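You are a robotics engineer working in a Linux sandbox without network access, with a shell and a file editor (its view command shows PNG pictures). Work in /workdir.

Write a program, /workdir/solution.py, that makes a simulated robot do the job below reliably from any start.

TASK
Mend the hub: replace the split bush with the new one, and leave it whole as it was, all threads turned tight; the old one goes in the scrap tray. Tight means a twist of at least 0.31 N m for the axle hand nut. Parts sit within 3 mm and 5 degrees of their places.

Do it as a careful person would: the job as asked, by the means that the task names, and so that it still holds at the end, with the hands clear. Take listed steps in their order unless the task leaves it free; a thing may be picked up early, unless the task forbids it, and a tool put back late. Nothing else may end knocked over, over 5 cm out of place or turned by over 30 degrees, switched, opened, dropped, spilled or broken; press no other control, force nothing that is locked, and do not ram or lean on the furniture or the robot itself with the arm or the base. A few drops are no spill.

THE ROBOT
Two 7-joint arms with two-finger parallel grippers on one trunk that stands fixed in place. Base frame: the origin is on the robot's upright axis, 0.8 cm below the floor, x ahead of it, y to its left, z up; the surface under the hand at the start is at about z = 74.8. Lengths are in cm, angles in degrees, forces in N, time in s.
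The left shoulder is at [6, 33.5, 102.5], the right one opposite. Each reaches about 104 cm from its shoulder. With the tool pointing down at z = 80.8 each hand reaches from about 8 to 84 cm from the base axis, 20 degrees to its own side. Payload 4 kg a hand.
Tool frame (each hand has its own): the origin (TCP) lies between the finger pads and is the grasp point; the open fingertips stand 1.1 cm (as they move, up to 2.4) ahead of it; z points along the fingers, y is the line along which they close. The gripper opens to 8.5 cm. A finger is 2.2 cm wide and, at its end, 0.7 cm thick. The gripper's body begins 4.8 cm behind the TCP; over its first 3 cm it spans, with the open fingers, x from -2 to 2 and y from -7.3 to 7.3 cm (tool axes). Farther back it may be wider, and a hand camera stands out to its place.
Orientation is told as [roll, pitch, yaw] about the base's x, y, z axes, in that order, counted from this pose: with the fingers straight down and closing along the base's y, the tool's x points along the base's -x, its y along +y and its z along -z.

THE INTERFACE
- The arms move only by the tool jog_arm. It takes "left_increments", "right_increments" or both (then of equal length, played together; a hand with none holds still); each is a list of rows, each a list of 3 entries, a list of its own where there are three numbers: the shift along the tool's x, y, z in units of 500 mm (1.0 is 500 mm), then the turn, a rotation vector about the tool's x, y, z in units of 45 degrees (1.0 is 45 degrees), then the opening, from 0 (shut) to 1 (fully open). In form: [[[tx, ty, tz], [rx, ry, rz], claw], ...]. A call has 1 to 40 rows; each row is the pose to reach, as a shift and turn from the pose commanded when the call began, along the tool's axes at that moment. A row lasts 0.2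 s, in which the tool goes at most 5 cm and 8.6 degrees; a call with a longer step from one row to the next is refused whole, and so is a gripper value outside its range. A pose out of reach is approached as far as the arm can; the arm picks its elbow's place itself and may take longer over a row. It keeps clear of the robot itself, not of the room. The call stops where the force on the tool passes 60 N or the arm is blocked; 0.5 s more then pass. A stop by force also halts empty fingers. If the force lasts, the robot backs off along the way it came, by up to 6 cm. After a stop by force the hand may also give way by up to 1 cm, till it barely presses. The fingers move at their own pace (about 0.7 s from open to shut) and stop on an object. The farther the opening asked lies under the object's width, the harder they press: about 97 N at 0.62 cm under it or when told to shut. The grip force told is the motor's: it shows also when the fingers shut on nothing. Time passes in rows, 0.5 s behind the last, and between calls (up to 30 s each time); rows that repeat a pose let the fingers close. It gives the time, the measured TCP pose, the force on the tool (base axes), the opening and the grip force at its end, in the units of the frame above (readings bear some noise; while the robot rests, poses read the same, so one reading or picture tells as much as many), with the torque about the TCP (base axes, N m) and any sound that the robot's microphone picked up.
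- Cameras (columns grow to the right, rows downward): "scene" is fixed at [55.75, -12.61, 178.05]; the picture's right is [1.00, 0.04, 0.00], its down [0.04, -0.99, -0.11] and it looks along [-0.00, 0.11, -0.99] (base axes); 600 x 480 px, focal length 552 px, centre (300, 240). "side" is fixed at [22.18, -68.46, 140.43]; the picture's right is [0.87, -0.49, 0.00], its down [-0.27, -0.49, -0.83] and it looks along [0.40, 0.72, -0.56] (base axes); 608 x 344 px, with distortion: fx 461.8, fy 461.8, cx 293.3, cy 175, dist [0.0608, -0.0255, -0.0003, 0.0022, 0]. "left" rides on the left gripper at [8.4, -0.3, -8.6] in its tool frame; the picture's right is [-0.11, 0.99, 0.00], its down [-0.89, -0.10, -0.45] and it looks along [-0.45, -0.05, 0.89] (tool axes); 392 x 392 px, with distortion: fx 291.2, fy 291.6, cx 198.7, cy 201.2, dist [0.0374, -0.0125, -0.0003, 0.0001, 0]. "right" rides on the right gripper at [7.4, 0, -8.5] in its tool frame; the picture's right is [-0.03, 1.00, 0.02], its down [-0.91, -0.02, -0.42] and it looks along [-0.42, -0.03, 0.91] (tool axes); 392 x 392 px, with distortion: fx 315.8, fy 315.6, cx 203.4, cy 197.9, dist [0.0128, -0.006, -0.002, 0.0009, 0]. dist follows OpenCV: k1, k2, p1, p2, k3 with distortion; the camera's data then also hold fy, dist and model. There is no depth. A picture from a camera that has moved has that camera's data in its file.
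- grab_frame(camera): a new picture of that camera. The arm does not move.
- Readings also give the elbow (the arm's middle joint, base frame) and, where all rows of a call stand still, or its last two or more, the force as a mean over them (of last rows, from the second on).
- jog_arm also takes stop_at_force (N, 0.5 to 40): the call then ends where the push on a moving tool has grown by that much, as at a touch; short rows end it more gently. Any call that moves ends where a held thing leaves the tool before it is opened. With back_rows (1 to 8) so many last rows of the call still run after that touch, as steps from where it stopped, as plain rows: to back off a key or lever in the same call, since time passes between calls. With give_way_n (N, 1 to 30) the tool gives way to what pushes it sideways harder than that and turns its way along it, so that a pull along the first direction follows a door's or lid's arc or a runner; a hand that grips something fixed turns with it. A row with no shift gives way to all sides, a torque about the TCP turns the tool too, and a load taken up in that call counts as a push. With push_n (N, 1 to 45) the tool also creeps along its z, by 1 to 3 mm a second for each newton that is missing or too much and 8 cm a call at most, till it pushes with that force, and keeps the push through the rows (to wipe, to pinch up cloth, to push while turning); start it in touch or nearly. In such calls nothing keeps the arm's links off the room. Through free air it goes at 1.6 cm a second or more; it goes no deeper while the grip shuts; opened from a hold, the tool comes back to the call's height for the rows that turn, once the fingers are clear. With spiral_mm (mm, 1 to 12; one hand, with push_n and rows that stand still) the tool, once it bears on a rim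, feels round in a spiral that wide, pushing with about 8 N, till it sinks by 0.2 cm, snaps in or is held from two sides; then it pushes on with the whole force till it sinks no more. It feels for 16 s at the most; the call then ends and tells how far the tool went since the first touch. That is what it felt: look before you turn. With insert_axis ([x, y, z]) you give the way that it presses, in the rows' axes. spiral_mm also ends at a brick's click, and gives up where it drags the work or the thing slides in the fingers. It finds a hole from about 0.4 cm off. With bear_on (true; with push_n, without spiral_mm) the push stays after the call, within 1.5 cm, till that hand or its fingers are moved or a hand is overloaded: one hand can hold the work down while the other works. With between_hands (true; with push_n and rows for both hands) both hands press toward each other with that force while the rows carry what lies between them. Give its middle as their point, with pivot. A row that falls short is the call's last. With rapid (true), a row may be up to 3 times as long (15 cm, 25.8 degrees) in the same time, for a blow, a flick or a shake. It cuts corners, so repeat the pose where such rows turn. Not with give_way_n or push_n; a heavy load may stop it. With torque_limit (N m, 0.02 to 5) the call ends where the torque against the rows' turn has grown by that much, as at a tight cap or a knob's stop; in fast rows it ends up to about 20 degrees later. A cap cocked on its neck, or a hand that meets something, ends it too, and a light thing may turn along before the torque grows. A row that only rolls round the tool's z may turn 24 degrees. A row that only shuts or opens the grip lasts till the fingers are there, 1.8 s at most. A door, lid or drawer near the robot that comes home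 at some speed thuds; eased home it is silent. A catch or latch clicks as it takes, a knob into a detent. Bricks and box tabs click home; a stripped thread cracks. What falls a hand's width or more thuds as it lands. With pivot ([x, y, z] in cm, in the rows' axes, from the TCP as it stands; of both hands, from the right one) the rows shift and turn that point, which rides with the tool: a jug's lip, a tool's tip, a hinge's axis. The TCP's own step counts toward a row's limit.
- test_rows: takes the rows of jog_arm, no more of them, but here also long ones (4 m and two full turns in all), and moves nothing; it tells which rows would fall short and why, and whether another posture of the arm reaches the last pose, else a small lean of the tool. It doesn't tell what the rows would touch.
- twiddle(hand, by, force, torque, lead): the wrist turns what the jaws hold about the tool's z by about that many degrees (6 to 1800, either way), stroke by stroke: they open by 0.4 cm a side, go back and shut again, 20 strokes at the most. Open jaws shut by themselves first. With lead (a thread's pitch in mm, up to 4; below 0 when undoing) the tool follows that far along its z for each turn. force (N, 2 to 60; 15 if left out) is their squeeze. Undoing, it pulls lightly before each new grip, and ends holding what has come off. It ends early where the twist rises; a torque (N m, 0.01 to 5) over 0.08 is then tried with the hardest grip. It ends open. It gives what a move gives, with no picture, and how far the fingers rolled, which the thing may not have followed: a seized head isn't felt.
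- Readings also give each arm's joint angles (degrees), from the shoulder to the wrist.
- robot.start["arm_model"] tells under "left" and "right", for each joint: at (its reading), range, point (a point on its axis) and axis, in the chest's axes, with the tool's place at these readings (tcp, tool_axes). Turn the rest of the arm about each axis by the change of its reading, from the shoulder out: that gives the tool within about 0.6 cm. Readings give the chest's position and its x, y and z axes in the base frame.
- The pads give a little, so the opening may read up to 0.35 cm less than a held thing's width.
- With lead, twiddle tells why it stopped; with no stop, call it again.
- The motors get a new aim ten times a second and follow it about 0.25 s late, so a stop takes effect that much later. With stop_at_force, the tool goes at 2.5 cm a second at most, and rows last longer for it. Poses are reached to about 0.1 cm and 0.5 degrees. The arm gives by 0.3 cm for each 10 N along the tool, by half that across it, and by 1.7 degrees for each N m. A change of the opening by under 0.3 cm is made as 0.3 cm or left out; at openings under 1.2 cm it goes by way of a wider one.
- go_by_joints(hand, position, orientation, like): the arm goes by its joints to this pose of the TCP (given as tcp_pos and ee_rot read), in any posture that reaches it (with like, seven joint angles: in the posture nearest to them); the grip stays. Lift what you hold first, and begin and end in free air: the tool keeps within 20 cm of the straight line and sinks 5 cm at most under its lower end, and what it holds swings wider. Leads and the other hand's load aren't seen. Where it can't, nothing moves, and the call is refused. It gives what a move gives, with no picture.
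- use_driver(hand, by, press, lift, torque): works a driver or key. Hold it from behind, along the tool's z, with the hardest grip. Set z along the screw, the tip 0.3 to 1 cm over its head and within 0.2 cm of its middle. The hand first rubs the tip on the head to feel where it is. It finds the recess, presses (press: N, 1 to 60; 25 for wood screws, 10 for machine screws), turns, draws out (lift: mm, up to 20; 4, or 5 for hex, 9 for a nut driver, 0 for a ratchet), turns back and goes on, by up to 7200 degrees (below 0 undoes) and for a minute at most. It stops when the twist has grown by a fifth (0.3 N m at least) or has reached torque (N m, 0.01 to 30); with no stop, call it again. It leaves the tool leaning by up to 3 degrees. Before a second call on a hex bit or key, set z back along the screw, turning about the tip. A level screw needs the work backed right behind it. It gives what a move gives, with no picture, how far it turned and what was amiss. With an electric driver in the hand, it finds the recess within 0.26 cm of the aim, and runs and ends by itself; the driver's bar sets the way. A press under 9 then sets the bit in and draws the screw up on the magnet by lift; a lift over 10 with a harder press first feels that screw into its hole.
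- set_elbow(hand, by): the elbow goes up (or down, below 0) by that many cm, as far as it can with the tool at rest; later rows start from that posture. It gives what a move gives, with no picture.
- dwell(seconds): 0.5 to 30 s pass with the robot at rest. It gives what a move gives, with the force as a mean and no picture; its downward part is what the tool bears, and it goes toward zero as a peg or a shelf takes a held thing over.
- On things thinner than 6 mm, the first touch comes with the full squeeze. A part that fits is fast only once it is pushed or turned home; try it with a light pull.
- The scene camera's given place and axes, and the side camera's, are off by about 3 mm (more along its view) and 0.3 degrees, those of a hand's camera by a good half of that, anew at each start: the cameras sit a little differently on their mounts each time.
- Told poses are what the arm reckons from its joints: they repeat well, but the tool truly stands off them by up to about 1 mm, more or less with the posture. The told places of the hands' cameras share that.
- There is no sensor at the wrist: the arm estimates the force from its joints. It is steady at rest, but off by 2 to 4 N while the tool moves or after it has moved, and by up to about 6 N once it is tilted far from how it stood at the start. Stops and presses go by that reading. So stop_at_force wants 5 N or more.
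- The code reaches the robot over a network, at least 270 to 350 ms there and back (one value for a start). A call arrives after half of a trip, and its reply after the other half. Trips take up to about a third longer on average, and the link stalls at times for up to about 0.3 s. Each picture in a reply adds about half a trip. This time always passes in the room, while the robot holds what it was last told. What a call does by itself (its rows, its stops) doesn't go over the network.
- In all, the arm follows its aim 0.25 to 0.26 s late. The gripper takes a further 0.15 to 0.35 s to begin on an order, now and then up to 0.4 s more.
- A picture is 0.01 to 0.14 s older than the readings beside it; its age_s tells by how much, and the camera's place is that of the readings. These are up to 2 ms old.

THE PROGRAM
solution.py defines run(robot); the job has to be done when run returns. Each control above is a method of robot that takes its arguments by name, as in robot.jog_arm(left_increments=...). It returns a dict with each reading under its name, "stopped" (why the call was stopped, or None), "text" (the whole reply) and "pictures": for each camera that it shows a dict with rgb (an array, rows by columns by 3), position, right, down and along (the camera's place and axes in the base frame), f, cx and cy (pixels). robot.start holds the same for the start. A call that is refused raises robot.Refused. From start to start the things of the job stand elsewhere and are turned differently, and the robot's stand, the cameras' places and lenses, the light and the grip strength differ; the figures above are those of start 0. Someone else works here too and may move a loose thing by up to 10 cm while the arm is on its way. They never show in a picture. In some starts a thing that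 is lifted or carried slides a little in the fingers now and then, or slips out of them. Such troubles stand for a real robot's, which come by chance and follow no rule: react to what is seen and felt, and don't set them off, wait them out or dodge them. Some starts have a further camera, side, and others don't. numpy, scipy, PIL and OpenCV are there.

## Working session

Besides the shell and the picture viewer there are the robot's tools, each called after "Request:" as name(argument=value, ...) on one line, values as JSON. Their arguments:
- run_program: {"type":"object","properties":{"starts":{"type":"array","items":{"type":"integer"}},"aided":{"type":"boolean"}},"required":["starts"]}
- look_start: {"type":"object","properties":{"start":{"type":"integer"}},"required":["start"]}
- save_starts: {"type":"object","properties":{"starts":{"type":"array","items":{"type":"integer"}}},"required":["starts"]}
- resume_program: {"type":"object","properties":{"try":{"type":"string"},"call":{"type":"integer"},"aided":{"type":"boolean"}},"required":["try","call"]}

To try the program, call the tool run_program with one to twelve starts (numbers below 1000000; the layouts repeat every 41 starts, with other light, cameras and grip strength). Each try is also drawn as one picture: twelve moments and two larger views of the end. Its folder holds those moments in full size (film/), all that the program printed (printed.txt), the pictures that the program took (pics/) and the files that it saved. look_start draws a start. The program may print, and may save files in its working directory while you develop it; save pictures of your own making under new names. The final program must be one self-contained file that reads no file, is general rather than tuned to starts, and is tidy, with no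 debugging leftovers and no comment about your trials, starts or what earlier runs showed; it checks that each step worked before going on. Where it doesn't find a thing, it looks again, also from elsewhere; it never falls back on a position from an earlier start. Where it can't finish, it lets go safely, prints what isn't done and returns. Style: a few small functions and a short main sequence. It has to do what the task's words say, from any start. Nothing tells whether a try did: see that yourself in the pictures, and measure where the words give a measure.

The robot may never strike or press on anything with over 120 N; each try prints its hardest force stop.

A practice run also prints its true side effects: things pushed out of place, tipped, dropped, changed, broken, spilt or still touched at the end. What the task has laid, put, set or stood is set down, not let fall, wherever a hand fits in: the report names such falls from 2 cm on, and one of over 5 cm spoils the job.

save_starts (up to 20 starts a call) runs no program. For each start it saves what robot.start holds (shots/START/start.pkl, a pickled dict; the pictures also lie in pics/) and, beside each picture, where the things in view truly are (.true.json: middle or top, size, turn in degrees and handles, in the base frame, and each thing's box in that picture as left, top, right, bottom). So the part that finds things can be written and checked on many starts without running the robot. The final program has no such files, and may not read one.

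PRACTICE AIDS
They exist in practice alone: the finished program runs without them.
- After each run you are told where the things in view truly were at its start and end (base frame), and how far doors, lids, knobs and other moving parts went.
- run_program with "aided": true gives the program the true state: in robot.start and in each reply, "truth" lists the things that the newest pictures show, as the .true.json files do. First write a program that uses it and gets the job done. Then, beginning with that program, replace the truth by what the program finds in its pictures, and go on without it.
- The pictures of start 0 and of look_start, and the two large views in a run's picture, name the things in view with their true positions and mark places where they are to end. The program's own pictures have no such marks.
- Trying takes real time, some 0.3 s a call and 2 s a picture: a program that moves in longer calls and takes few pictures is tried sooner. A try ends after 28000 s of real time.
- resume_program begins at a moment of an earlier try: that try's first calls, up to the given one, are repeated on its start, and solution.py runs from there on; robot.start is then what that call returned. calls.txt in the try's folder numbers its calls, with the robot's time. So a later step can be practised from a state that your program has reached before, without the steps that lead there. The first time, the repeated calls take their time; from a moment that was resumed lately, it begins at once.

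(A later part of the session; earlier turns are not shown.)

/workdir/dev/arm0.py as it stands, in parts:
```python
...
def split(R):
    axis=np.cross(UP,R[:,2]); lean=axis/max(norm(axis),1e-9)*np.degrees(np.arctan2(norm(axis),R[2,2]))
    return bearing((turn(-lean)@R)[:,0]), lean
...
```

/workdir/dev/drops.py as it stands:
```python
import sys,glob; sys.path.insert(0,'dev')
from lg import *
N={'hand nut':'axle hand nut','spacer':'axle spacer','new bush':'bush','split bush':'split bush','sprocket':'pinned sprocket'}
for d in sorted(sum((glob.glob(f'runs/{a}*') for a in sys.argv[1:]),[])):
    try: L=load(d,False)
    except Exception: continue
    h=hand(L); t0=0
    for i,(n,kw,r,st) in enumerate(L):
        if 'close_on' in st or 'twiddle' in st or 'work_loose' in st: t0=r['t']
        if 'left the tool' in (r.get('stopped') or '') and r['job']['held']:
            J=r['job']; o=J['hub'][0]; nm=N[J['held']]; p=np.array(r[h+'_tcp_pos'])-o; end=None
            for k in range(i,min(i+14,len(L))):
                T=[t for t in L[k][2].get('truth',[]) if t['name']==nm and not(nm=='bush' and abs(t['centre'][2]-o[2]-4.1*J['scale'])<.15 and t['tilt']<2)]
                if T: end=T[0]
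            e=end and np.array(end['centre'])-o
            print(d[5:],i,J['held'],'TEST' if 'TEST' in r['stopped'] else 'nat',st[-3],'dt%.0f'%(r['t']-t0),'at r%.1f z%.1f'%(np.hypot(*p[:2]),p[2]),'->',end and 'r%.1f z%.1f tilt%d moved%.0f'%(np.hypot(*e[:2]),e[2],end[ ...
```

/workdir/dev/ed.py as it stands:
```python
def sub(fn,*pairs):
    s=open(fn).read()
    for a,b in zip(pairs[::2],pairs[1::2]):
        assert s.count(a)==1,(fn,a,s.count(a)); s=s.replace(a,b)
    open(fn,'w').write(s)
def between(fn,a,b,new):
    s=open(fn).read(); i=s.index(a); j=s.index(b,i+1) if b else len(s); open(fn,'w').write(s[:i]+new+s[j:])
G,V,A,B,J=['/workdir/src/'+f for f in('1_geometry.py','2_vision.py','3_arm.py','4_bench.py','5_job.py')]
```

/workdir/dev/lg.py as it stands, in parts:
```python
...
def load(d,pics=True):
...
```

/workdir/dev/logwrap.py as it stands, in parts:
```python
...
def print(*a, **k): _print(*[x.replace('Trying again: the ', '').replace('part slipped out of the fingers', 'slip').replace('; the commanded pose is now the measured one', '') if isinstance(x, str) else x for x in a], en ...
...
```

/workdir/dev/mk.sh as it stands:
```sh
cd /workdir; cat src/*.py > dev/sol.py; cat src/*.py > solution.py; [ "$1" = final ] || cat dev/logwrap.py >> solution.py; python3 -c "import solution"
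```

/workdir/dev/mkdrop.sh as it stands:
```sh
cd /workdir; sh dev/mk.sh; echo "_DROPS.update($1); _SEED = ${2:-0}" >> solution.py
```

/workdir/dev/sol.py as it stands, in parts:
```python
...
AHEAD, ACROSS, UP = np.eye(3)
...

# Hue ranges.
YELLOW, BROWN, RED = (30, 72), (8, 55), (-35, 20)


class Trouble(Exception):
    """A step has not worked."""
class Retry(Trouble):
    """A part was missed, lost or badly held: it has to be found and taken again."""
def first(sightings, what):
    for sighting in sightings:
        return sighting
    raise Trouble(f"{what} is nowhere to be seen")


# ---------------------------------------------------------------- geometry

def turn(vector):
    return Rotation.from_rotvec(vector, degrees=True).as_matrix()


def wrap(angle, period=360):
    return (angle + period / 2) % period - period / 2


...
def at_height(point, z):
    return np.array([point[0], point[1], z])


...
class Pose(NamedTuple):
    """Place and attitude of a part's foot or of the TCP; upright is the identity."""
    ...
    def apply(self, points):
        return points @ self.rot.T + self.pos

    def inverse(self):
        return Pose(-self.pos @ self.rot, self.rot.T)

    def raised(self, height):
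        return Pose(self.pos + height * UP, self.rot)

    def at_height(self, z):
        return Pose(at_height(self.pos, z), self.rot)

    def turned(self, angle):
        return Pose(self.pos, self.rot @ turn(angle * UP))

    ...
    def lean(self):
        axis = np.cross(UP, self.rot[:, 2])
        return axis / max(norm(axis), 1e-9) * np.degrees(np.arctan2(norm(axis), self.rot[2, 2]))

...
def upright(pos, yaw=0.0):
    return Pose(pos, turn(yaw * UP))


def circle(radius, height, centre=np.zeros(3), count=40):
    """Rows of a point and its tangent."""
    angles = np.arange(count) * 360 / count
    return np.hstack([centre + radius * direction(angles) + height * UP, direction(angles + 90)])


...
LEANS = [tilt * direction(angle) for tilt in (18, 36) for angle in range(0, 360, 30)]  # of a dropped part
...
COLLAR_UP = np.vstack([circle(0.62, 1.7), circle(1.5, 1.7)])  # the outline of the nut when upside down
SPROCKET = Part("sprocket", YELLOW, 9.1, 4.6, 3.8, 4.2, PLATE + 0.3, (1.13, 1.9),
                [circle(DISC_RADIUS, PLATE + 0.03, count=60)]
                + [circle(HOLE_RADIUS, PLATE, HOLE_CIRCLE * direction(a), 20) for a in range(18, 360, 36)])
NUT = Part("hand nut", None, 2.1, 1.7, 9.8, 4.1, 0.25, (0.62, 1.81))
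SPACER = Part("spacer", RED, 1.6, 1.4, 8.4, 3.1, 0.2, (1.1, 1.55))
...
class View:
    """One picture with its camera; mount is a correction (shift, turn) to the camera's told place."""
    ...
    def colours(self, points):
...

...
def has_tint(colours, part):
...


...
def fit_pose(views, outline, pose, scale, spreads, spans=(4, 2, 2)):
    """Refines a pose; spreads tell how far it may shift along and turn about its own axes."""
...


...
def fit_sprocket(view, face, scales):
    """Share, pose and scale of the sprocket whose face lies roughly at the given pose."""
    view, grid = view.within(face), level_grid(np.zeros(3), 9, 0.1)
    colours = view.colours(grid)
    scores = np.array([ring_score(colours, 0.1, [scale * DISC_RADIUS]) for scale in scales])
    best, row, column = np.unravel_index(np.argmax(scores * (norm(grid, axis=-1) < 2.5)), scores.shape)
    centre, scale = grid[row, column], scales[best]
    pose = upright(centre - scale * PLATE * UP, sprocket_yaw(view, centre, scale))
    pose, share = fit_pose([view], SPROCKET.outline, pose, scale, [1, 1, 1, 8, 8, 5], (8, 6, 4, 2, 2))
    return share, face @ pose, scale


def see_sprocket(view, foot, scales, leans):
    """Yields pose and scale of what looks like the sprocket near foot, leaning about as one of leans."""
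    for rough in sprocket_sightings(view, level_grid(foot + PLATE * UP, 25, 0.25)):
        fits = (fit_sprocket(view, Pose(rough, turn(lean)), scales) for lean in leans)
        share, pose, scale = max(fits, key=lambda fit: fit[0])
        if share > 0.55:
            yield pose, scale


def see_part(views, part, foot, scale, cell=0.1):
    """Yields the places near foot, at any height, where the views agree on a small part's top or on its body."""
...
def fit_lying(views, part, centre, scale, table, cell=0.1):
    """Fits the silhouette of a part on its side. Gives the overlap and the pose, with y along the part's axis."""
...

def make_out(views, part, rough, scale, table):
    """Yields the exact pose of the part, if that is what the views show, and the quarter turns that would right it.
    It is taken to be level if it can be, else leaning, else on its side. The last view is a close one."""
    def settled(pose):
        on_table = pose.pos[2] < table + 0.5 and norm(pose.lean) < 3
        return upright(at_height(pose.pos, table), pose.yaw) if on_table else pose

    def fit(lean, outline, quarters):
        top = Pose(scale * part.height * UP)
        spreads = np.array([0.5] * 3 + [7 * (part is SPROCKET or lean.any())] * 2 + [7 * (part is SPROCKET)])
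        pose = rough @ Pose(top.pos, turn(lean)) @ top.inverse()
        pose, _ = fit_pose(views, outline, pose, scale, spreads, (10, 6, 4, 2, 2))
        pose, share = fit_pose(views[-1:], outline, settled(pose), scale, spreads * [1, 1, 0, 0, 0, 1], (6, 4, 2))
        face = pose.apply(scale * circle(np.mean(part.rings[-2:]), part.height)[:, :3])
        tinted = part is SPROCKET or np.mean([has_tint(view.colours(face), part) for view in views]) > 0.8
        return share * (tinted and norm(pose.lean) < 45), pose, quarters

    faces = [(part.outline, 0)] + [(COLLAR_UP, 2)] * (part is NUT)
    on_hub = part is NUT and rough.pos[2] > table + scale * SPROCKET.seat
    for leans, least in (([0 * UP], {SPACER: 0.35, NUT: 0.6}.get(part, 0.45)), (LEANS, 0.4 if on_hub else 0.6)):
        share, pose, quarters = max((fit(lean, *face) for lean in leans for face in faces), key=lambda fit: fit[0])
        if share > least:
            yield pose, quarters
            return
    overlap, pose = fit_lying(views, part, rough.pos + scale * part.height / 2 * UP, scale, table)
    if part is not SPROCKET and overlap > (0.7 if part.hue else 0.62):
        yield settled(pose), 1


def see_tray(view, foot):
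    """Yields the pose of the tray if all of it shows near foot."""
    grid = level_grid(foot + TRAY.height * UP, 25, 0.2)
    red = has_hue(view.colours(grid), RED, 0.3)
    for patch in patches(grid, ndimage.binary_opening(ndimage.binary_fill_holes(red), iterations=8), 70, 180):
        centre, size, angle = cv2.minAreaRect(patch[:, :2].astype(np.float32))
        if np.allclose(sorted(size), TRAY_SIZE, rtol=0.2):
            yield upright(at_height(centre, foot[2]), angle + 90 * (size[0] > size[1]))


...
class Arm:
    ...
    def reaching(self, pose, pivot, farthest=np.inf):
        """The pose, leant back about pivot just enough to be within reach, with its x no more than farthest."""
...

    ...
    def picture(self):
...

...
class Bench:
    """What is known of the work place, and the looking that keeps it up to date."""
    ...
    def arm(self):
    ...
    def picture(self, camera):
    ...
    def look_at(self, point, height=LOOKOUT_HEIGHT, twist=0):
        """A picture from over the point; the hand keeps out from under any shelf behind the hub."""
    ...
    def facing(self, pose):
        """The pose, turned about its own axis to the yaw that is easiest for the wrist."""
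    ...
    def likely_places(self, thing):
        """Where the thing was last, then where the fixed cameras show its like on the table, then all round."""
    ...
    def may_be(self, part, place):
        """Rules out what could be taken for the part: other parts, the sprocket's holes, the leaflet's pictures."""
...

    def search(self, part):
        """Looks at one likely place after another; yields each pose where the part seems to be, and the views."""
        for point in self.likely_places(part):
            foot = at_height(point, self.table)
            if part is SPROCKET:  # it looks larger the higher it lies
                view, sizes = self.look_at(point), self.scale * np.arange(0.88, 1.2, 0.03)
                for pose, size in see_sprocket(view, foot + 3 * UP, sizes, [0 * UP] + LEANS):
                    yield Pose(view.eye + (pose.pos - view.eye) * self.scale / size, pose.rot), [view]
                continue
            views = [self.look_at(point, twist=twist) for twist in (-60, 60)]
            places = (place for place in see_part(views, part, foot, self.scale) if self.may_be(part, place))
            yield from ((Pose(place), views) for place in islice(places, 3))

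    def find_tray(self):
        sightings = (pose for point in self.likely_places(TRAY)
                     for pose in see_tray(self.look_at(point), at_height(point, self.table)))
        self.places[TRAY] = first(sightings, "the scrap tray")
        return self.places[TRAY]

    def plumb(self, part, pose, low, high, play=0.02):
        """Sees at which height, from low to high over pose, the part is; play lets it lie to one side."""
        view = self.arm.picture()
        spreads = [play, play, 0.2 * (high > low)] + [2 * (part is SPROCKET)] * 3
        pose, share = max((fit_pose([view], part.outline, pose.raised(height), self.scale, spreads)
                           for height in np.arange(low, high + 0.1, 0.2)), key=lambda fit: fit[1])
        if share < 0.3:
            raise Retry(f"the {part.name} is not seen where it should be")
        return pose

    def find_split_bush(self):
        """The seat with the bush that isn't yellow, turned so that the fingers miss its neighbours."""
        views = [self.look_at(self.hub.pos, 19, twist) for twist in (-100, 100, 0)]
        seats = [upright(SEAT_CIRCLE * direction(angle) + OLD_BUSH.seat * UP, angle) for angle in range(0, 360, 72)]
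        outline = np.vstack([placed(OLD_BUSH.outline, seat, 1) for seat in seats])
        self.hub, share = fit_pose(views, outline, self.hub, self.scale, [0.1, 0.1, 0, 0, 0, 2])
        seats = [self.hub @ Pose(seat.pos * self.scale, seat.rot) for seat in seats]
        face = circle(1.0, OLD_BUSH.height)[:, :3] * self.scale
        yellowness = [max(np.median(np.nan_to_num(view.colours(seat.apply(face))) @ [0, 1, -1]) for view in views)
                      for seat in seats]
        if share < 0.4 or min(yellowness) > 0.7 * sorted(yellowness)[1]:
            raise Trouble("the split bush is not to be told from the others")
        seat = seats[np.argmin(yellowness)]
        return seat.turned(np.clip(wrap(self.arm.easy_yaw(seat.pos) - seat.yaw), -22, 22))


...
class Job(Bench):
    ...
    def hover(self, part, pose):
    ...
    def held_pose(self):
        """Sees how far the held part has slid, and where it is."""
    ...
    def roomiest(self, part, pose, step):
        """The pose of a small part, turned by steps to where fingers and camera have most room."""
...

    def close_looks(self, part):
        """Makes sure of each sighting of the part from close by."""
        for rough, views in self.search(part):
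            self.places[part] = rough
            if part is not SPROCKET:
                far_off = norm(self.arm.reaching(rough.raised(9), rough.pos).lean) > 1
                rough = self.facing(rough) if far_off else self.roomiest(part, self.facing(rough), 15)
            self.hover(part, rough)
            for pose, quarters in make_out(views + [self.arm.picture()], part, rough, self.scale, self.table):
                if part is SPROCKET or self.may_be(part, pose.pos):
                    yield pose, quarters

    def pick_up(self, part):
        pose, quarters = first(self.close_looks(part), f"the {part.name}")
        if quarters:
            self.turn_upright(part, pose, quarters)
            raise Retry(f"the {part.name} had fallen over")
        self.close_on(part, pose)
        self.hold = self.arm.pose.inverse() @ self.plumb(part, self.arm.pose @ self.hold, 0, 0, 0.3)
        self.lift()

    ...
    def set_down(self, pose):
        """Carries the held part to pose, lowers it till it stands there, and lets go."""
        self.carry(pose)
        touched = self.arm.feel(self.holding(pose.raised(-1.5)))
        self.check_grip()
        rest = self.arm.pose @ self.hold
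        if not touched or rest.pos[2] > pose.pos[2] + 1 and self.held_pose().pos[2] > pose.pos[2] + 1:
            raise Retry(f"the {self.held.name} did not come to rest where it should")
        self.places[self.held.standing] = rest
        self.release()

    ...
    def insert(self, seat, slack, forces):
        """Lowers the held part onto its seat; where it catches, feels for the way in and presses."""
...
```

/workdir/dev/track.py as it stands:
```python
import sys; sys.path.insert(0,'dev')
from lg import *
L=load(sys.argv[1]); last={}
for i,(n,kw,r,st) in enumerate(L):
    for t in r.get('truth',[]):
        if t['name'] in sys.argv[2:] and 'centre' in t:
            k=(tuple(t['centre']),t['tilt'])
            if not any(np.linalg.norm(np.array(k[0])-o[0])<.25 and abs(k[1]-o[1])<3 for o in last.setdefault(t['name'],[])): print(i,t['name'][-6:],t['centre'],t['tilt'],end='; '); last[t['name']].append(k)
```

```bash
cd /workdir && rm -rf src_028 && cp -r src src_028 && python3 - <<'E'
import sys; sys.path.insert(0,'dev')
from ed import *
sub(G,'''# ---------------------------------------------------------------- geometry
''','''def best_fit(fits):
    return max(fits, key=lambda fit: fit[1])


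# ---------------------------------------------------------------- geometry
''')
sub(V,'''    """Share, pose and scale of the sprocket''','''    """Pose, share and scale of the sprocket''',
'return share, face @ pose, scale','return face @ pose, share, scale',
'''        fits = (fit_sprocket(view, Pose(rough, turn(lean)), scales) for lean in leans)
        share, pose, scale = max(fits, key=lambda fit: fit[0])
''','''        pose, share, scale = best_fit(fit_sprocket(view, Pose(rough, turn(lean)), scales) for lean in leans)
''')
between(V,'def make_out','def see_tray','''def make_out(views, part, rough, scale, table):
    """Yields the exact pose of a small part, if the views do show it, and the quarter turns that would right it.
    It is taken to be level if it can be, else leaning, else on its side. The last view is a close one."""
    def settled(pose):
        on_table = pose.pos[2] < table + 0.5 and norm(pose.lean) < 3
        return upright(at_height(pose.pos, table), pose.yaw) if on_table else pose

    def fit(lean, outline, quarters):
        top, spreads = Pose(scale * part.height * UP), [0.5] * 3 + [7 * lean.any()] * 2 + [0]
        pose = rough @ Pose(top.pos, turn(lean)) @ top.inverse()
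        pose, _ = fit_pose(views, outline, pose, scale, spreads, WIDE_SPANS)
        pose, share = fit_pose(views[-1:], outline, settled(pose), scale, [0.5, 0.5, 0, 0, 0, 0], (6, 4, 2))
        face = pose.apply(scale * circle(np.mean(part.rings[-2:]), part.height)[:, :3])
        tinted = np.mean([has_tint(view.colours(face), part) for view in views]) > 0.8
        return pose, share * (tinted and norm(pose.lean) < 45), quarters

    faces = [(part.outline, 0)] + [(COLLAR_UP, 2)] * (part is NUT)
    on_hub = part is NUT and rough.pos[2] > table + scale * SPROCKET.seat
    for leans, least in (([0 * UP], {SPACER: 0.35, NUT: 0.6}.get(part, 0.45)), (LEANS, 0.4 if on_hub else 0.6)):
        pose, share, quarters = best_fit(fit(lean, *face) for lean in leans for face in faces)
        if share > least:
            yield pose, quarters
            return
    overlap, pose = fit_lying(views, part, rough.pos + scale * part.height / 2 * UP, scale, table)
    if overlap > (0.7 if part.hue else 0.62):
        yield settled(pose), 1


''')
sub(G,'''# Hue ranges.
YELLOW, BROWN, RED = (30, 72), (8, 55), (-35, 20)
''','''YELLOW, BROWN, RED = (30, 72), (8, 55), (-35, 20)  # ranges of hue
WIDE_SPANS = 10, 6, 4, 2, 2  # pixels within which an edge is sought, round by round, from a rough start
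''')
between(B,'    def search(','    def find_tray','''    def search(self, part):
        """Looks at one likely place after another; yields each pose where a small part seems to be, and the views."""
        for point in self.likely_places(part):
            for count in (1, 3):  # when the first sighting was in vain, the part may have been moved since
                views = [self.look_at(point, twist=twist) for twist in (-60, 60)]
                places = see_part(views, part, at_height(point, self.table), self.scale)
                places = list(islice((place for place in places if self.may_be(part, place)), count))
                yield from ((Pose(place), views) for place in places)
                if not places:
                    break

    def search_sprocket(self):
        """Yields each pose where the sprocket seems to be; it looks larger the higher it lies."""
        for point in self.likely_places(SPROCKET):
            view, sizes = self.look_at(point), self.scale * np.arange(0.88, 1.2, 0.03)
            for pose, size in see_sprocket(view, at_height(point, self.table + 3), sizes, [0 * UP] + LEANS):
                yield Pose(view.eye + (pose.pos - view.eye) * self.scale / size, pose.rot)

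''')
between(B,'    def plumb(','    def find_split_bush','''    def plumb(self, part, pose, low, high, play=0.02):
        """Sees at which height, from low to high over pose, the part is; play lets it lie to one side."""
        views, spreads = [self.arm.picture()], [play, play, 0.2 * (high > low), 0, 0, 0]
        pose, share = best_fit(fit_pose(views, part.outline, pose.raised(height), self.scale, spreads)
                               for height in np.arange(low, high + 0.1, 0.2))
        if part is SPROCKET:  # it may also have turned or tilted
            pose, share = best_fit(fit_pose(views, part.outline, pose.turned(angle), self.scale,
                                            [0.3] * 3 + [5] * 3, (14, *WIDE_SPANS)) for angle in range(-15, 16, 5))
        if share < (0.42 if part is SPROCKET else 0.3):
            raise Retry(f"the {part.name} is not seen where it should be")
        return pose

''')
between(J,'    def close_looks(','        if quarters:\n','''    def locate(self, part):
        """Finds a loose part and makes sure from close by. Gives its pose and the quarter turns that right it."""
        if part is SPROCKET:
            self.places[part] = rough = first(self.search_sprocket(), "the sprocket")
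            self.hover(part, rough)
            return self.plumb(part, rough, -0.6, 0.6, 0.3), 0
        for rough, views in self.search(part):
            self.places[part] = rough
            far_off = norm(self.arm.reaching(rough.raised(9), rough.pos).lean) > 1
            rough = self.facing(rough) if far_off else self.roomiest(part, self.facing(rough), 15)
            self.hover(part, rough)
            for pose, quarters in make_out(views + [self.arm.picture()], part, rough, self.scale, self.table):
                if self.may_be(part, pose.pos):
                    return pose, quarters
        raise Trouble(f"the {part.name} is nowhere to be seen")

    def pick_up(self, part):
        pose, quarters = self.locate(part)
''')
E
sh dev/mk.sh; awk 'length>120{print FILENAME":"FNR": "length}' src/*.py
cat > dev/e23.py <<'E'
# replays every sprocket plumb with the present code
import sys,glob,time; sys.path.insert(0,'dev')
from lg import *
from sol import *
import sol, types
from multiprocessing import Pool
def one(d):
    L=load(d); out=[]; sh=[]
    bf=sol.best_fit
    def bf2(f): r=max(f,key=lambda x:x[1]); sh.append(r[1]); return r
    sol.best_fit=bf2
    for i,(n,kw,r,st) in enumerate(L):
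        if kw.get('camera') not in('left','right') or 'search' in st: continue
        J=r['job']; s=J['side']; N=[x for x in r.get('notes',[]) if 'share' in x]
        tcp=Pose(np.array(r[s+'_tcp_pos']),Rotation.from_euler('xyz',r[s+'_ee_rot'],degrees=True).as_matrix())
        wide=abs(J['opening']-4.2*J['scale']-2.2)<.01
        if 'plumb' in st and J['held']=='sprocket': a=(tcp@Pose(*J['hold']),)+((-1.4,.6) if 'held_pose' in st else (0,0,.3)); k='held'
        elif 'plumb' in st and wide: a=(Pose(*J['places']['sprocket']),-.4,1.6,.05); k='home'
        elif 'close_looks' in st and wide: a=(Pose(*J['places']['sprocket']),-.6,.6,.3); k='loc'
        else: continue
        v=View(r['pictures'][s],J['mount']); me=types.SimpleNamespace(arm=types.SimpleNamespace(picture=lambda:v),scale=J['scale'])
        t=[t for t in r['truth'] if 'sprocket' in t['name']][0]; old=max(N,key=lambda x:x['share'])
        try:
            p=Bench.plumb(me,SPROCKET,*a); e=p.apply(2.3*J['scale']*UP)-t['centre']
            out.append((k,d[14:],i,sh[-1],old['share'],norm(p.pos[:2]-old['pos'][:2]),p.pos[2]-old['pos'][2],e[2],wrap(p.yaw-t['yaw']-54,72),norm(p.lean)-t['tilt']))
        except Retry: out.append((k,d[14:],i,sh[-1],old['share'],0,0,0,0,0))
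    return out
R=sum(Pool(4).map(one,sorted(glob.glob('runs/02[89]_*'))),[])
for k in('loc','held','home'):
    A=np.array([r[3:] for r in R if r[0]==k]); print(k,len(A),'median',np.median(abs(A),0).round(2),'90%',np.percentile(abs(A),90,axis=0).round(2))
for r in R:
    if r[3]<.6 or r[4]<.5 or r[5]>.06 or abs(r[6])>.15 or abs(r[8])>1.5: print(*r[:3],np.round(r[3:],2))
E
time python3 dev/e23.py
```

```text
multiprocessing.pool.RemoteTraceback: 
"""
Traceback (most recent call last):
  File "/workdir/dev/e23.py", line 22, in one
    t=[t for t in r['truth'] if 'sprocket' in t['name']][0]; old=max(N,key=lambda x:x['share'])
      ~~~~~~~~~~~~~~~~~~~~~~~~~~~~~~~~~~~~~~~~~~~~~~~~~~^^^
IndexError: list index out of range
"""

The above exception was the direct cause of the following exception:

Traceback (most recent call last):
  File "/workdir/dev/e23.py", line 28, in <module>
    R=sum(Pool(4).map(one,sorted(glob.glob('runs/02[89]_*'))),[])
          ~~~~~~~~~~~^^^^^^^^^^^^^^^^^^^^^^^^^^^^^^^^^^^^^^^^
IndexError: list index out of range

real	0m55.816s
user	1m47.734s
sys	0m0.511s
```

```bash
cd /workdir && sed -i "s/t=\[t for t in r\['truth'\] if 'sprocket' in t\['name'\]\]\[0\]; old=max(N,key=lambda x:x\['share'\])/t=[t for t in r['truth'] if 'sprocket' in t['name']]\n        if not t or not N: continue\n        t=t[0]; old=N[1] if k=='loc' else max(N,key=lambda x:x['share'])/" dev/e23.py && time python3 dev/e23.py | tail -50
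```

```text
loc 34 median [0.77 0.76 0.01 0.03 0.04 0.23 0.17] 90% [0.85 0.85 0.02 0.25 0.18 0.43 0.29]
held 102 median [0.72 0.7  0.01 0.01 0.05 0.2  0.17] 90% [0.74 0.74 0.04 0.05 0.1  0.43 0.43]
home 23 median [0.82 0.82 0.01 0.   0.04 0.2  0.14] 90% [0.86 0.87 0.01 0.01 0.09 0.46 0.3 ]
held 42 218 [ 0.71  0.31  0.09 -0.    0.09  0.52 -0.42]
held 42 221 [ 0.71  0.35  0.07  0.01  0.09 -0.07  0.29]
held 42 224 [ 0.71  0.38  0.05  0.    0.07 -0.2  -0.13]
held 42 227 [0.7  0.35 0.06 0.02 0.1  0.46 0.06]
held 43 117 [ 0.79  0.21  0.4  -0.61  0.    0.11  0.35]
held 55 282 [ 0.72  0.35  0.12 -0.09  0.11 -0.09  0.05]
held 55 285 [ 0.73  0.38  0.07 -0.06  0.11 -0.34  0.34]
held 55 290 [ 0.73  0.42  0.01  0.01  0.08 -0.38  0.07]
held 55 293 [ 0.73  0.37  0.07 -0.04  0.08  0.18  0.03]
held 55 296 [ 0.73  0.33  0.12 -0.06  0.04 -0.45 -0.04]
held 55 299 [0.7  0.17 0.51 0.53 0.06 0.29 0.4 ]
loc 60 193 [ 0.7   0.32  0.02 -0.25 -0.19 -0.25  0.3 ]
loc 60 205 [ 0.7   0.32  0.02 -0.24 -0.18 -0.23  0.28]
loc 60 214 [ 0.71  0.31  0.02 -0.27 -0.2  -0.26  0.29]
loc 60 223 [ 0.7   0.32  0.02 -0.25 -0.19 -0.25  0.26]
loc 60 240 [ 0.74  0.33  0.03 -0.25 -0.18 -0.23  0.27]
loc 60 249 [ 0.7   0.33  0.02 -0.25 -0.18 -0.27  0.28]
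loc 60 258 [ 0.71  0.32  0.03 -0.24 -0.17 -0.23  0.34]
loc 60 267 [ 0.72  0.31  0.02 -0.24 -0.18 -0.24  0.28]
real	1m3.912s
user	1m58.126s
sys	0m0.487s
```

```bash
cd /workdir && python3 - <<'E'
import sys; sys.path.insert(0,'dev')
from ed import *
sub(J,'''        rest = self.arm.pose @ self.hold
        if not touched or rest.pos[2] > pose.pos[2] + 1 and self.held_pose().pos[2] > pose.pos[2] + 1:
''','''        early = (self.arm.pose @ self.hold).pos[2] > pose.pos[2] + 1
        if not touched or early and self.held_pose().pos[2] > pose.pos[2] + 1:
''','self.places[self.held.standing] = rest\n','self.places[self.held.standing] = self.arm.pose @ self.hold\n')
E
sh dev/mk.sh
```

```text
(no output)
```

Request:
run_program(starts=[60,41,42,65,66,67,68,69,70,71,72,73], aided=true)

```text
start 60: the program ran to its end; ended at 1074 s after 305 calls; force stops 0; side effects: none; picture: runs/030_start60/film.png
truly, at the start (base frame, cm): bush middle [57.4, -13.4, 75.6], turned -71.0 degrees; pinned sprocket middle [70.6, -9.6, 80.6], turned -90.0 degrees; axle spacer middle [70.7, -9.5, 83.7], turned -90.0 degrees; axle hand nut middle [70.6, -9.5, 85.4], turned -90.0 degrees; cush scrap top [56.8, 5.2, 74.6], turned 56.0 degrees; scrap tray middle [56.8, 5.2, 75.6], turned 56.0 degrees
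truly, at the end (base frame, cm): bush middle [66.4, -9.4, 78.5], turned -90.0 degrees; bush middle [69.3, -13.5, 78.5], turned -90.0 degrees; bush middle [74.1, -12.0, 78.5], turned 59.0 degrees; bush middle [74.1, -6.9, 78.5], turned -90.0 degrees; bush middle [69.3, -5.3, 78.5], turned -90.0 degrees; pinned sprocket middle [70.7, -9.5, 80.6], turned -90.0 degrees; axle spacer middle [70.6, -9.4, 83.7], turned -88.0 degrees; axle hand nut middle [70.6, -9.5, 85.4], turned -59.0 degrees; split bush middle [56.8, 5.4, 75.9], turned -175.0 degrees; cush scrap top [56.8, 5.2, 74.6], turned 56.0 degrees
The hub is mended. cpu 23 calls 306 presses [134, 174, 205]

start 41: the program ran to its end; ended at 992 s after 297 calls; force stops 0; side effects: none; picture: runs/030_start41/film.png
truly, at the start (base frame, cm): bush middle [48.7, 7.1, 76.1], turned -82.0 degrees; pinned sprocket middle [55.4, -8.0, 80.9], turned -93.0 degrees; axle spacer middle [55.5, -7.9, 83.9], turned -93.0 degrees; axle hand nut middle [55.5, -7.9, 85.7], turned -24.0 degrees; cush scrap top [61.6, 7.8, 75.2], turned 85.0 degrees; scrap tray middle [61.6, 7.8, 76.3], turned 85.0 degrees
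truly, at the end (base frame, cm): bush middle [51.4, -7.7, 78.9], turned -93.0 degrees; bush middle [54.0, -11.8, 78.9], turned -93.0 degrees; bush middle [58.6, -10.5, 78.9], turned -93.0 degrees; bush middle [58.9, -5.7, 78.9], turned -93.0 degrees; bush middle [54.4, -4.0, 78.9], turned -178.0 degrees; pinned sprocket middle [55.5, -8.0, 80.9], turned -93.0 degrees; axle spacer middle [55.5, -7.9, 83.9], turned -92.0 degrees; axle hand nut middle [55.5, -7.9, 85.5], turned 85.0 degrees; split bush middle [61.7, 8.0, 76.5], turned -3.0 degrees; cush scrap top [61.6, 7.8, 75.2], turned 85.0 degrees
The hub is mended. cpu 22 calls 298 presses [126, 167, 197]

start 42: the program ran to its end; ended at 1099 s after 312 calls; force stops 0; side effects: none; picture: runs/030_start42/film.png
truly, at the start (base frame, cm): bush middle [73.8, 36.6, 76.2], turned 135.0 degrees; pinned sprocket middle [68.5, 18.8, 81.1], turned -77.0 degrees; axle spacer middle [68.5, 18.9, 84.2], turned -77.0 degrees; axle hand nut middle [68.5, 18.9, 85.8], turned -77.0 degrees; cush scrap top [50.9, 27.9, 75.3], turned -50.0 degrees; scrap tray middle [50.9, 27.9, 76.4], turned -50.0 degrees
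truly, at the end (base frame, cm): bush middle [64.4, 18.0, 79.1], turned -78.0 degrees; bush middle [68.1, 14.7, 79.1], turned -77.0 degrees; bush middle [72.3, 17.2, 79.1], turned -77.0 degrees; bush middle [71.2, 22.1, 79.1], turned -77.0 degrees; bush middle [66.3, 22.5, 79.1], turned 66.0 degrees; pinned sprocket middle [68.5, 18.8, 81.1], turned -77.0 degrees; axle spacer middle [68.5, 18.9, 84.2], turned -79.0 degrees; axle hand nut middle [68.5, 18.9, 85.8], turned -80.0 degrees; split bush middle [51.1, 27.9, 76.6], turned -46.0 degrees; cush scrap top [50.9, 27.9, 75.3], turned -50.0 degrees
The hub is mended. cpu 22 calls 313 presses [141, 181, 211, 244]

start 65: the program ran to its end; ended at 1079 s after 299 calls; force stops 0; side effects: none; picture: runs/030_start65/film.png
truly, at the start (base frame, cm): bush middle [55.1, -24.8, 75.1], turned 60.0 degrees; pinned sprocket middle [66.2, -34.4, 80.0], turned -104.0 degrees; axle spacer middle [66.2, -34.3, 83.0], turned -104.0 degrees; axle hand nut middle [66.2, -34.3, 84.9], turned 100.0 degrees; cush scrap top [66.7, -12.7, 74.2], turned -34.0 degrees
truly, at the end (base frame, cm): bush middle [62.2, -33.2, 77.9], turned -104.0 degrees; bush middle [63.9, -37.7, 77.9], turned -104.0 degrees; bush middle [68.8, -37.5, 77.9], turned -179.0 degrees; bush middle [70.1, -32.8, 77.9], turned -104.0 degrees; bush middle [66.0, -30.1, 77.9], turned -104.0 degrees; pinned sprocket middle [66.2, -34.4, 80.0], turned -105.0 degrees; axle spacer middle [66.1, -34.3, 83.0], turned -109.0 degrees; axle hand nut middle [66.2, -34.3, 84.6], turned 104.0 degrees; split bush middle [66.8, -12.7, 75.5], turned 165.0 degrees; cush scrap top [66.7, -12.7, 74.2], turned -34.0 degrees
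The hub is mended. cpu 22 calls 300 presses [133, 172]

start 66: the program ran to its end; ended at 1086 s after 297 calls; force stops 0; side effects: none; picture: runs/030_start66/film.png
truly, at the start (base frame, cm): bush middle [51.6, 0.0, 76.3], turned 132.0 degrees; pinned sprocket middle [62.7, -6.2, 81.3], turned -83.0 degrees; axle spacer middle [62.7, -6.1, 84.5], turned -83.0 degrees; axle hand nut middle [62.7, -6.1, 86.1], turned -83.0 degrees; cush scrap top [55.3, 18.3, 75.3], turned 52.0 degrees; scrap tray middle [55.3, 18.3, 76.4], turned 52.0 degrees
truly, at the end (base frame, cm): bush middle [58.4, -6.6, 79.2], turned -83.0 degrees; bush middle [61.9, -10.3, 79.2], turned -83.0 degrees; bush middle [66.4, -8.1, 79.2], turned -83.0 degrees; bush middle [65.8, -3.1, 79.2], turned -83.0 degrees; bush middle [60.9, -2.1, 79.2], turned -68.0 degrees; pinned sprocket middle [62.7, -6.1, 81.3], turned -83.0 degrees; axle spacer middle [62.7, -6.1, 84.5], turned -83.0 degrees; axle hand nut middle [62.7, -6.1, 86.1], turned 140.0 degrees; split bush middle [55.3, 18.3, 76.7], turned 8.0 degrees; cush scrap top [55.3, 18.3, 75.3], turned 52.0 degrees
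The hub is mended. cpu 22 calls 298 presses [131, 170]

start 67: the program ran to its end; ended at 1121 s after 313 calls; force stops 0; side effects: none; picture: runs/030_start67/film.png
truly, at the start (base frame, cm): bush middle [55.8, -21.8, 76.1], turned 141.0 degrees; pinned sprocket middle [65.1, -11.8, 80.7], turned -102.0 degrees; axle spacer middle [65.1, -11.7, 83.6], turned -102.0 degrees; axle hand nut middle [65.1, -11.7, 85.3], turned 142.0 degrees; cush scrap top [71.8, 18.9, 75.2], turned -84.0 degrees; scrap tray middle [71.8, 18.9, 76.2], turned -84.0 degrees
truly, at the end (base frame, cm): bush middle [61.2, -10.9, 78.8], turned -102.0 degrees; bush middle [63.1, -15.1, 78.8], turned -102.0 degrees; bush middle [67.7, -14.6, 78.8], turned -102.0 degrees; bush middle [68.8, -10.0, 78.8], turned -65.0 degrees; bush middle [64.6, -7.7, 78.8], turned -102.0 degrees; pinned sprocket middle [65.1, -11.7, 80.7], turned -102.0 degrees; axle spacer middle [65.1, -11.7, 83.6], turned -101.0 degrees; axle hand nut middle [65.1, -11.7, 85.1], turned -55.0 degrees; split bush middle [72.0, 19.1, 76.5], turned 73.0 degrees; cush scrap top [71.9, 19.0, 75.2], turned -84.0 degrees
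The hub is mended. cpu 30 calls 314 presses [136, 178]

start 68: the program ran to its end; ended at 1292 s after 356 calls; force stops 0; side effects: none; picture: runs/030_start68/film.png
truly, at the start (base frame, cm): bush middle [52.5, -7.3, 75.8], turned -156.0 degrees; pinned sprocket middle [59.4, -20.0, 80.9], turned -94.0 degrees; axle spacer middle [59.5, -19.8, 84.0], turned -94.0 degrees; axle hand nut middle [59.5, -19.8, 85.6], turned -94.0 degrees; cush scrap top [63.0, 8.4, 74.8], turned -89.0 degrees; scrap tray middle [63.0, 8.4, 75.9], turned -89.0 degrees
truly, at the end (base frame, cm): bush middle [55.2, -19.5, 78.8], turned -94.0 degrees; bush middle [57.8, -23.8, 78.8], turned -94.0 degrees; bush middle [62.8, -22.6, 78.8], turned -37.0 degrees; bush middle [63.1, -17.6, 78.8], turned -94.0 degrees; bush middle [58.4, -15.7, 78.8], turned -94.0 degrees; pinned sprocket middle [59.5, -20.0, 80.9], turned -94.0 degrees; axle spacer middle [59.5, -19.9, 84.0], turned -94.0 degrees; axle hand nut middle [59.5, -19.8, 85.6], turned 0.0 degrees; split bush middle [63.2, 8.3, 76.2], turned -177.0 degrees; cush scrap top [63.0, 8.4, 74.8], turned -89.0 degrees
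@ 195 slip. The hub is mended. cpu 35 calls 357 presses [156, 225]

start 69: the program ran to its end; ended at 1061 s after 323 calls; force stops 0; side effects: none; picture: runs/030_start69/film.png
truly, at the start (base frame, cm): bush middle [76.3, 2.2, 74.6], turned 24.0 degrees; pinned sprocket middle [70.4, -19.2, 79.6], turned -93.0 degrees; axle spacer middle [70.4, -19.1, 82.7], turned -93.0 degrees; axle hand nut middle [70.4, -19.1, 84.5], turned -146.0 degrees; cush scrap top [55.2, -12.6, 73.7], turned -13.0 degrees; scrap tray middle [55.2, -12.6, 74.7], turned -13.0 degrees
truly, at the end (base frame, cm): bush middle [66.2, -18.9, 77.5], turned -93.0 degrees; bush middle [68.8, -23.1, 77.5], turned -94.0 degrees; bush middle [73.6, -21.9, 77.5], turned -94.0 degrees; bush middle [74.0, -16.9, 77.5], turned -94.0 degrees; bush middle [69.4, -15.0, 77.5], turned -56.0 degrees; pinned sprocket middle [70.4, -19.3, 79.6], turned -94.0 degrees; axle spacer middle [70.4, -19.2, 82.7], turned -95.0 degrees; axle hand nut middle [70.4, -19.1, 84.3], turned 170.0 degrees; split bush middle [55.3, -12.5, 75.0], turned -15.0 degrees; cush scrap top [55.2, -12.6, 73.7], turned -13.0 degrees
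@ 148 new bush has to be gripped afresh. The hub is mended. cpu 33 calls 324 presses [118, 184]

start 70: the program ran to its end; ended at 1118 s after 316 calls; force stops 0; side effects: none; picture: runs/030_start70/film.png
truly, at the start (base frame, cm): bush middle [64.8, 16.9, 75.4], turned 175.0 degrees; pinned sprocket middle [69.4, 1.4, 80.0], turned -79.0 degrees; axle spacer middle [69.4, 1.5, 82.9], turned -79.0 degrees; axle hand nut middle [69.4, 1.5, 84.6], turned 30.0 degrees; cush scrap top [54.9, 7.1, 74.5], turned -13.0 degrees; scrap tray middle [54.9, 7.1, 75.6], turned -13.0 degrees
truly, at the end (base frame, cm): bush middle [65.5, 0.8, 78.1], turned -79.0 degrees; bush middle [68.9, -2.4, 78.1], turned -79.0 degrees; bush middle [73.0, -0.2, 78.1], turned -39.0 degrees; bush middle [72.1, 4.4, 78.1], turned -79.0 degrees; bush middle [67.5, 5.0, 78.1], turned -79.0 degrees; pinned sprocket middle [69.4, 1.4, 80.0], turned -79.0 degrees; axle spacer middle [69.3, 1.6, 82.9], turned -80.0 degrees; axle hand nut middle [69.4, 1.5, 84.4], turned -109.0 degrees; split bush middle [55.2, 7.3, 75.8], turned 77.0 degrees; cush scrap top [54.9, 7.1, 74.5], turned -13.0 degrees
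@ 186 sprocket is not seen where it should be. The hub is mended. cpu 26 calls 317 presses [129, 169, 210, 245]

start 71: the program ran to its end; ended at 1062 s after 320 calls; force stops 0; side effects: none; picture: runs/030_start71/film.png
truly, at the start (base frame, cm): bush middle [60.5, 7.7, 75.7], turned 150.0 degrees; pinned sprocket middle [60.6, -4.7, 80.3], turned -91.0 degrees; axle spacer middle [60.6, -4.6, 83.2], turned -91.0 degrees; axle hand nut middle [60.6, -4.6, 84.7], turned -91.0 degrees; cush scrap top [56.7, 19.0, 74.8], turned 0.0 degrees; scrap tray middle [56.7, 19.0, 75.8], turned 0.0 degrees
truly, at the end (base frame, cm): bush middle [56.6, -4.5, 78.4], turned -91.0 degrees; bush middle [59.3, -8.3, 78.4], turned -91.0 degrees; bush middle [63.8, -6.9, 78.4], turned -91.0 degrees; bush middle [63.9, -2.3, 78.4], turned -91.0 degrees; bush middle [59.4, -0.7, 78.4], turned -13.0 degrees; pinned sprocket middle [60.6, -4.6, 80.3], turned -90.0 degrees; axle spacer middle [60.6, -4.6, 83.2], turned -91.0 degrees; axle hand nut middle [60.6, -4.6, 84.7], turned -153.0 degrees; split bush middle [56.7, 19.0, 76.0], turned 7.0 degrees; cush scrap top [56.7, 19.0, 74.8], turned 0.0 degrees
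@ 92 slip. The hub is mended. cpu 35 calls 321 presses [140, 180]

start 72: the program ran to its end; ended at 1075 s after 305 calls; force stops 0; side effects: none; picture: runs/030_start72/film.png
truly, at the start (base frame, cm): bush middle [62.3, -12.3, 74.6], turned -173.0 degrees; pinned sprocket middle [63.0, -2.0, 79.0], turned -93.0 degrees; axle spacer middle [63.0, -1.9, 81.8], turned -93.0 degrees; axle hand nut middle [63.0, -1.9, 83.2], turned -93.0 degrees; cush scrap top [63.6, 29.7, 73.8], turned -83.0 degrees; scrap tray middle [63.6, 29.7, 74.8], turned -83.0 degrees
truly, at the end (base frame, cm): bush middle [59.2, -1.6, 77.2], turned -55.0 degrees; bush middle [61.6, -5.4, 77.2], turned -93.0 degrees; bush middle [65.9, -4.3, 77.2], turned -93.0 degrees; bush middle [66.1, 0.2, 77.2], turned -93.0 degrees; pinned sprocket middle [62.9, -2.0, 79.0], turned -93.0 degrees; axle spacer middle [63.0, -1.9, 81.8], turned -93.0 degrees; axle hand nut middle [63.0, -1.9, 83.2], turned 120.0 degrees; split bush middle [63.4, 29.4, 75.0], turned -63.0 degrees; cush scrap top [63.7, 29.7, 73.8], turned -83.0 degrees
The hub is mended. cpu 21 calls 306 presses [129, 170, 173]

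start 73: the program ran to its end; ended at 1114 s after 321 calls; force stops 0; side effects: none; picture: runs/030_start73/film.png
truly, at the start (base frame, cm): bush middle [51.1, 28.1, 74.9], turned -90.0 degrees; pinned sprocket middle [65.3, 14.9, 79.4], turned -76.0 degrees; axle spacer middle [65.2, 15.0, 82.3], turned -76.0 degrees; axle hand nut middle [65.2, 15.0, 84.1], turned -61.0 degrees; cush scrap top [56.1, 43.4, 74.0], turned -79.0 degrees; scrap tray middle [56.1, 43.4, 75.1], turned -79.0 degrees
truly, at the end (base frame, cm): bush middle [61.4, 14.0, 77.5], turned -76.0 degrees; bush middle [65.0, 11.1, 77.5], turned -76.0 degrees; bush middle [68.9, 13.5, 77.5], turned -76.0 degrees; bush middle [67.8, 18.0, 77.5], turned -159.0 degrees; bush middle [63.1, 18.3, 77.5], turned -76.0 degrees; pinned sprocket middle [65.3, 14.8, 79.4], turned -76.0 degrees; axle spacer middle [65.3, 14.9, 82.3], turned -76.0 degrees; axle hand nut middle [65.2, 15.0, 83.8], turned -47.0 degrees; split bush middle [56.2, 43.6, 75.2], turned 44.0 degrees; cush scrap top [56.2, 43.4, 74.0], turned -79.0 degrees
The hub is mended. cpu 29 calls 322 presses [142, 192]
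```

```bash
cd /workdir && python3 - <<'E'
import sys,glob; sys.path.insert(0,'dev')
from lg import *
L=load('030_start72',False)
for i in range(len(L)-1,0,-1):
    b=[t['centre'] for t in L[i][2].get('truth',[]) if t['name']=='bush']
    if len(b)==5: print(i,len(L),b); break
snd=set()
for d in glob.glob('runs/0[23][890]_*'):
    try: L=load(d,False)
    except Exception: continue
    for n,kw,r,st in L:
        for l in r.get('text','').split('\n'):
            if 'sound' in l or 'heard' in l: snd.add((l[:80],st[0] if st else ''))
print(snd)
L=load('030_start72',False); print([r['text'] for n,kw,r,st in L if n=='twiddle'][-1][-700:])
E
python3 dev/track.py 030_start70 "pinned sprocket" | tr ';' '\n' | awk '$1>95 && $1<200' | tr '\n' ';'; python3 dev/drops.py 030; sh dev/mkdrop.sh "{'hand nut':.3,'spacer':.3,'new bush':.5,'split bush':.4,'sprocket':.3}" 3
```

```text
217 306 [[59.2, -1.6, 77.2], [61.6, -5.4, 77.2], [65.9, -4.3, 77.2], [66.1, 0.2, 77.2], [62.0, 1.8, 77.2]]
{('heard: thud', 'persist')}
3.38]
left_torque: [0.3, -0.22, 0.1]
left_gripper_width: 8.52
left_finger_force: 0.1
left_joint angles: [-27.6, -10.8, 2.3, 109.7, 0.5, 81.1, 0.9]
left_elbow: [-1.21, 29.78, 143.79]
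right_tcp_pos: [62.86, -1.96, 84.86]
right_ee_rot: [0.1, 0.1, -166.1]
right_contact_force: [0.0, 0.9, 1.0]
right_mean force: [-0.1, 0.93, 0.93]
right_torque: [-0.44, 0.1, 0.2]
right_gripper_width: 5.72
right_finger_force: 0.1
right_joint angles: [28.8, 56.2, 0.7, 52.5, -0.5, 71.2, -14.4]
right_elbow: [36.89, -16.59, 125.9]
chest position: [-0.02, 0.01, 102.48]
chest axes: [[1.0, 0.0, 0.0], [0.0, 1.0, 0.0], [0.0, 0.0, 1.0]]
fingers rolled: 1.0
strokes: 2
stopped: the twist at the wrist rose to the torque asked for
 98 rocket [69.4, 1.4, 82.0] 0; 99 rocket [69.4, 1.4, 89.5] 0; 100 rocket [51.4, -12.4, 80.8] 0; 102 rocket [51.5, -12.5, 76.4] 0; 185 rocket [49.0, -17.6, 76.3] 0; 186 rocket [48.2, -19.1, 76.3] 0;030_start68 195 new bush nat carry dt7 at r8.6 z12.3 -> r9.9 z1.3 tilt0 moved1
030_start71 92 sprocket nat go dt4 at r0.7 z14.2 -> r0.1 z5.8 tilt0 moved1
```

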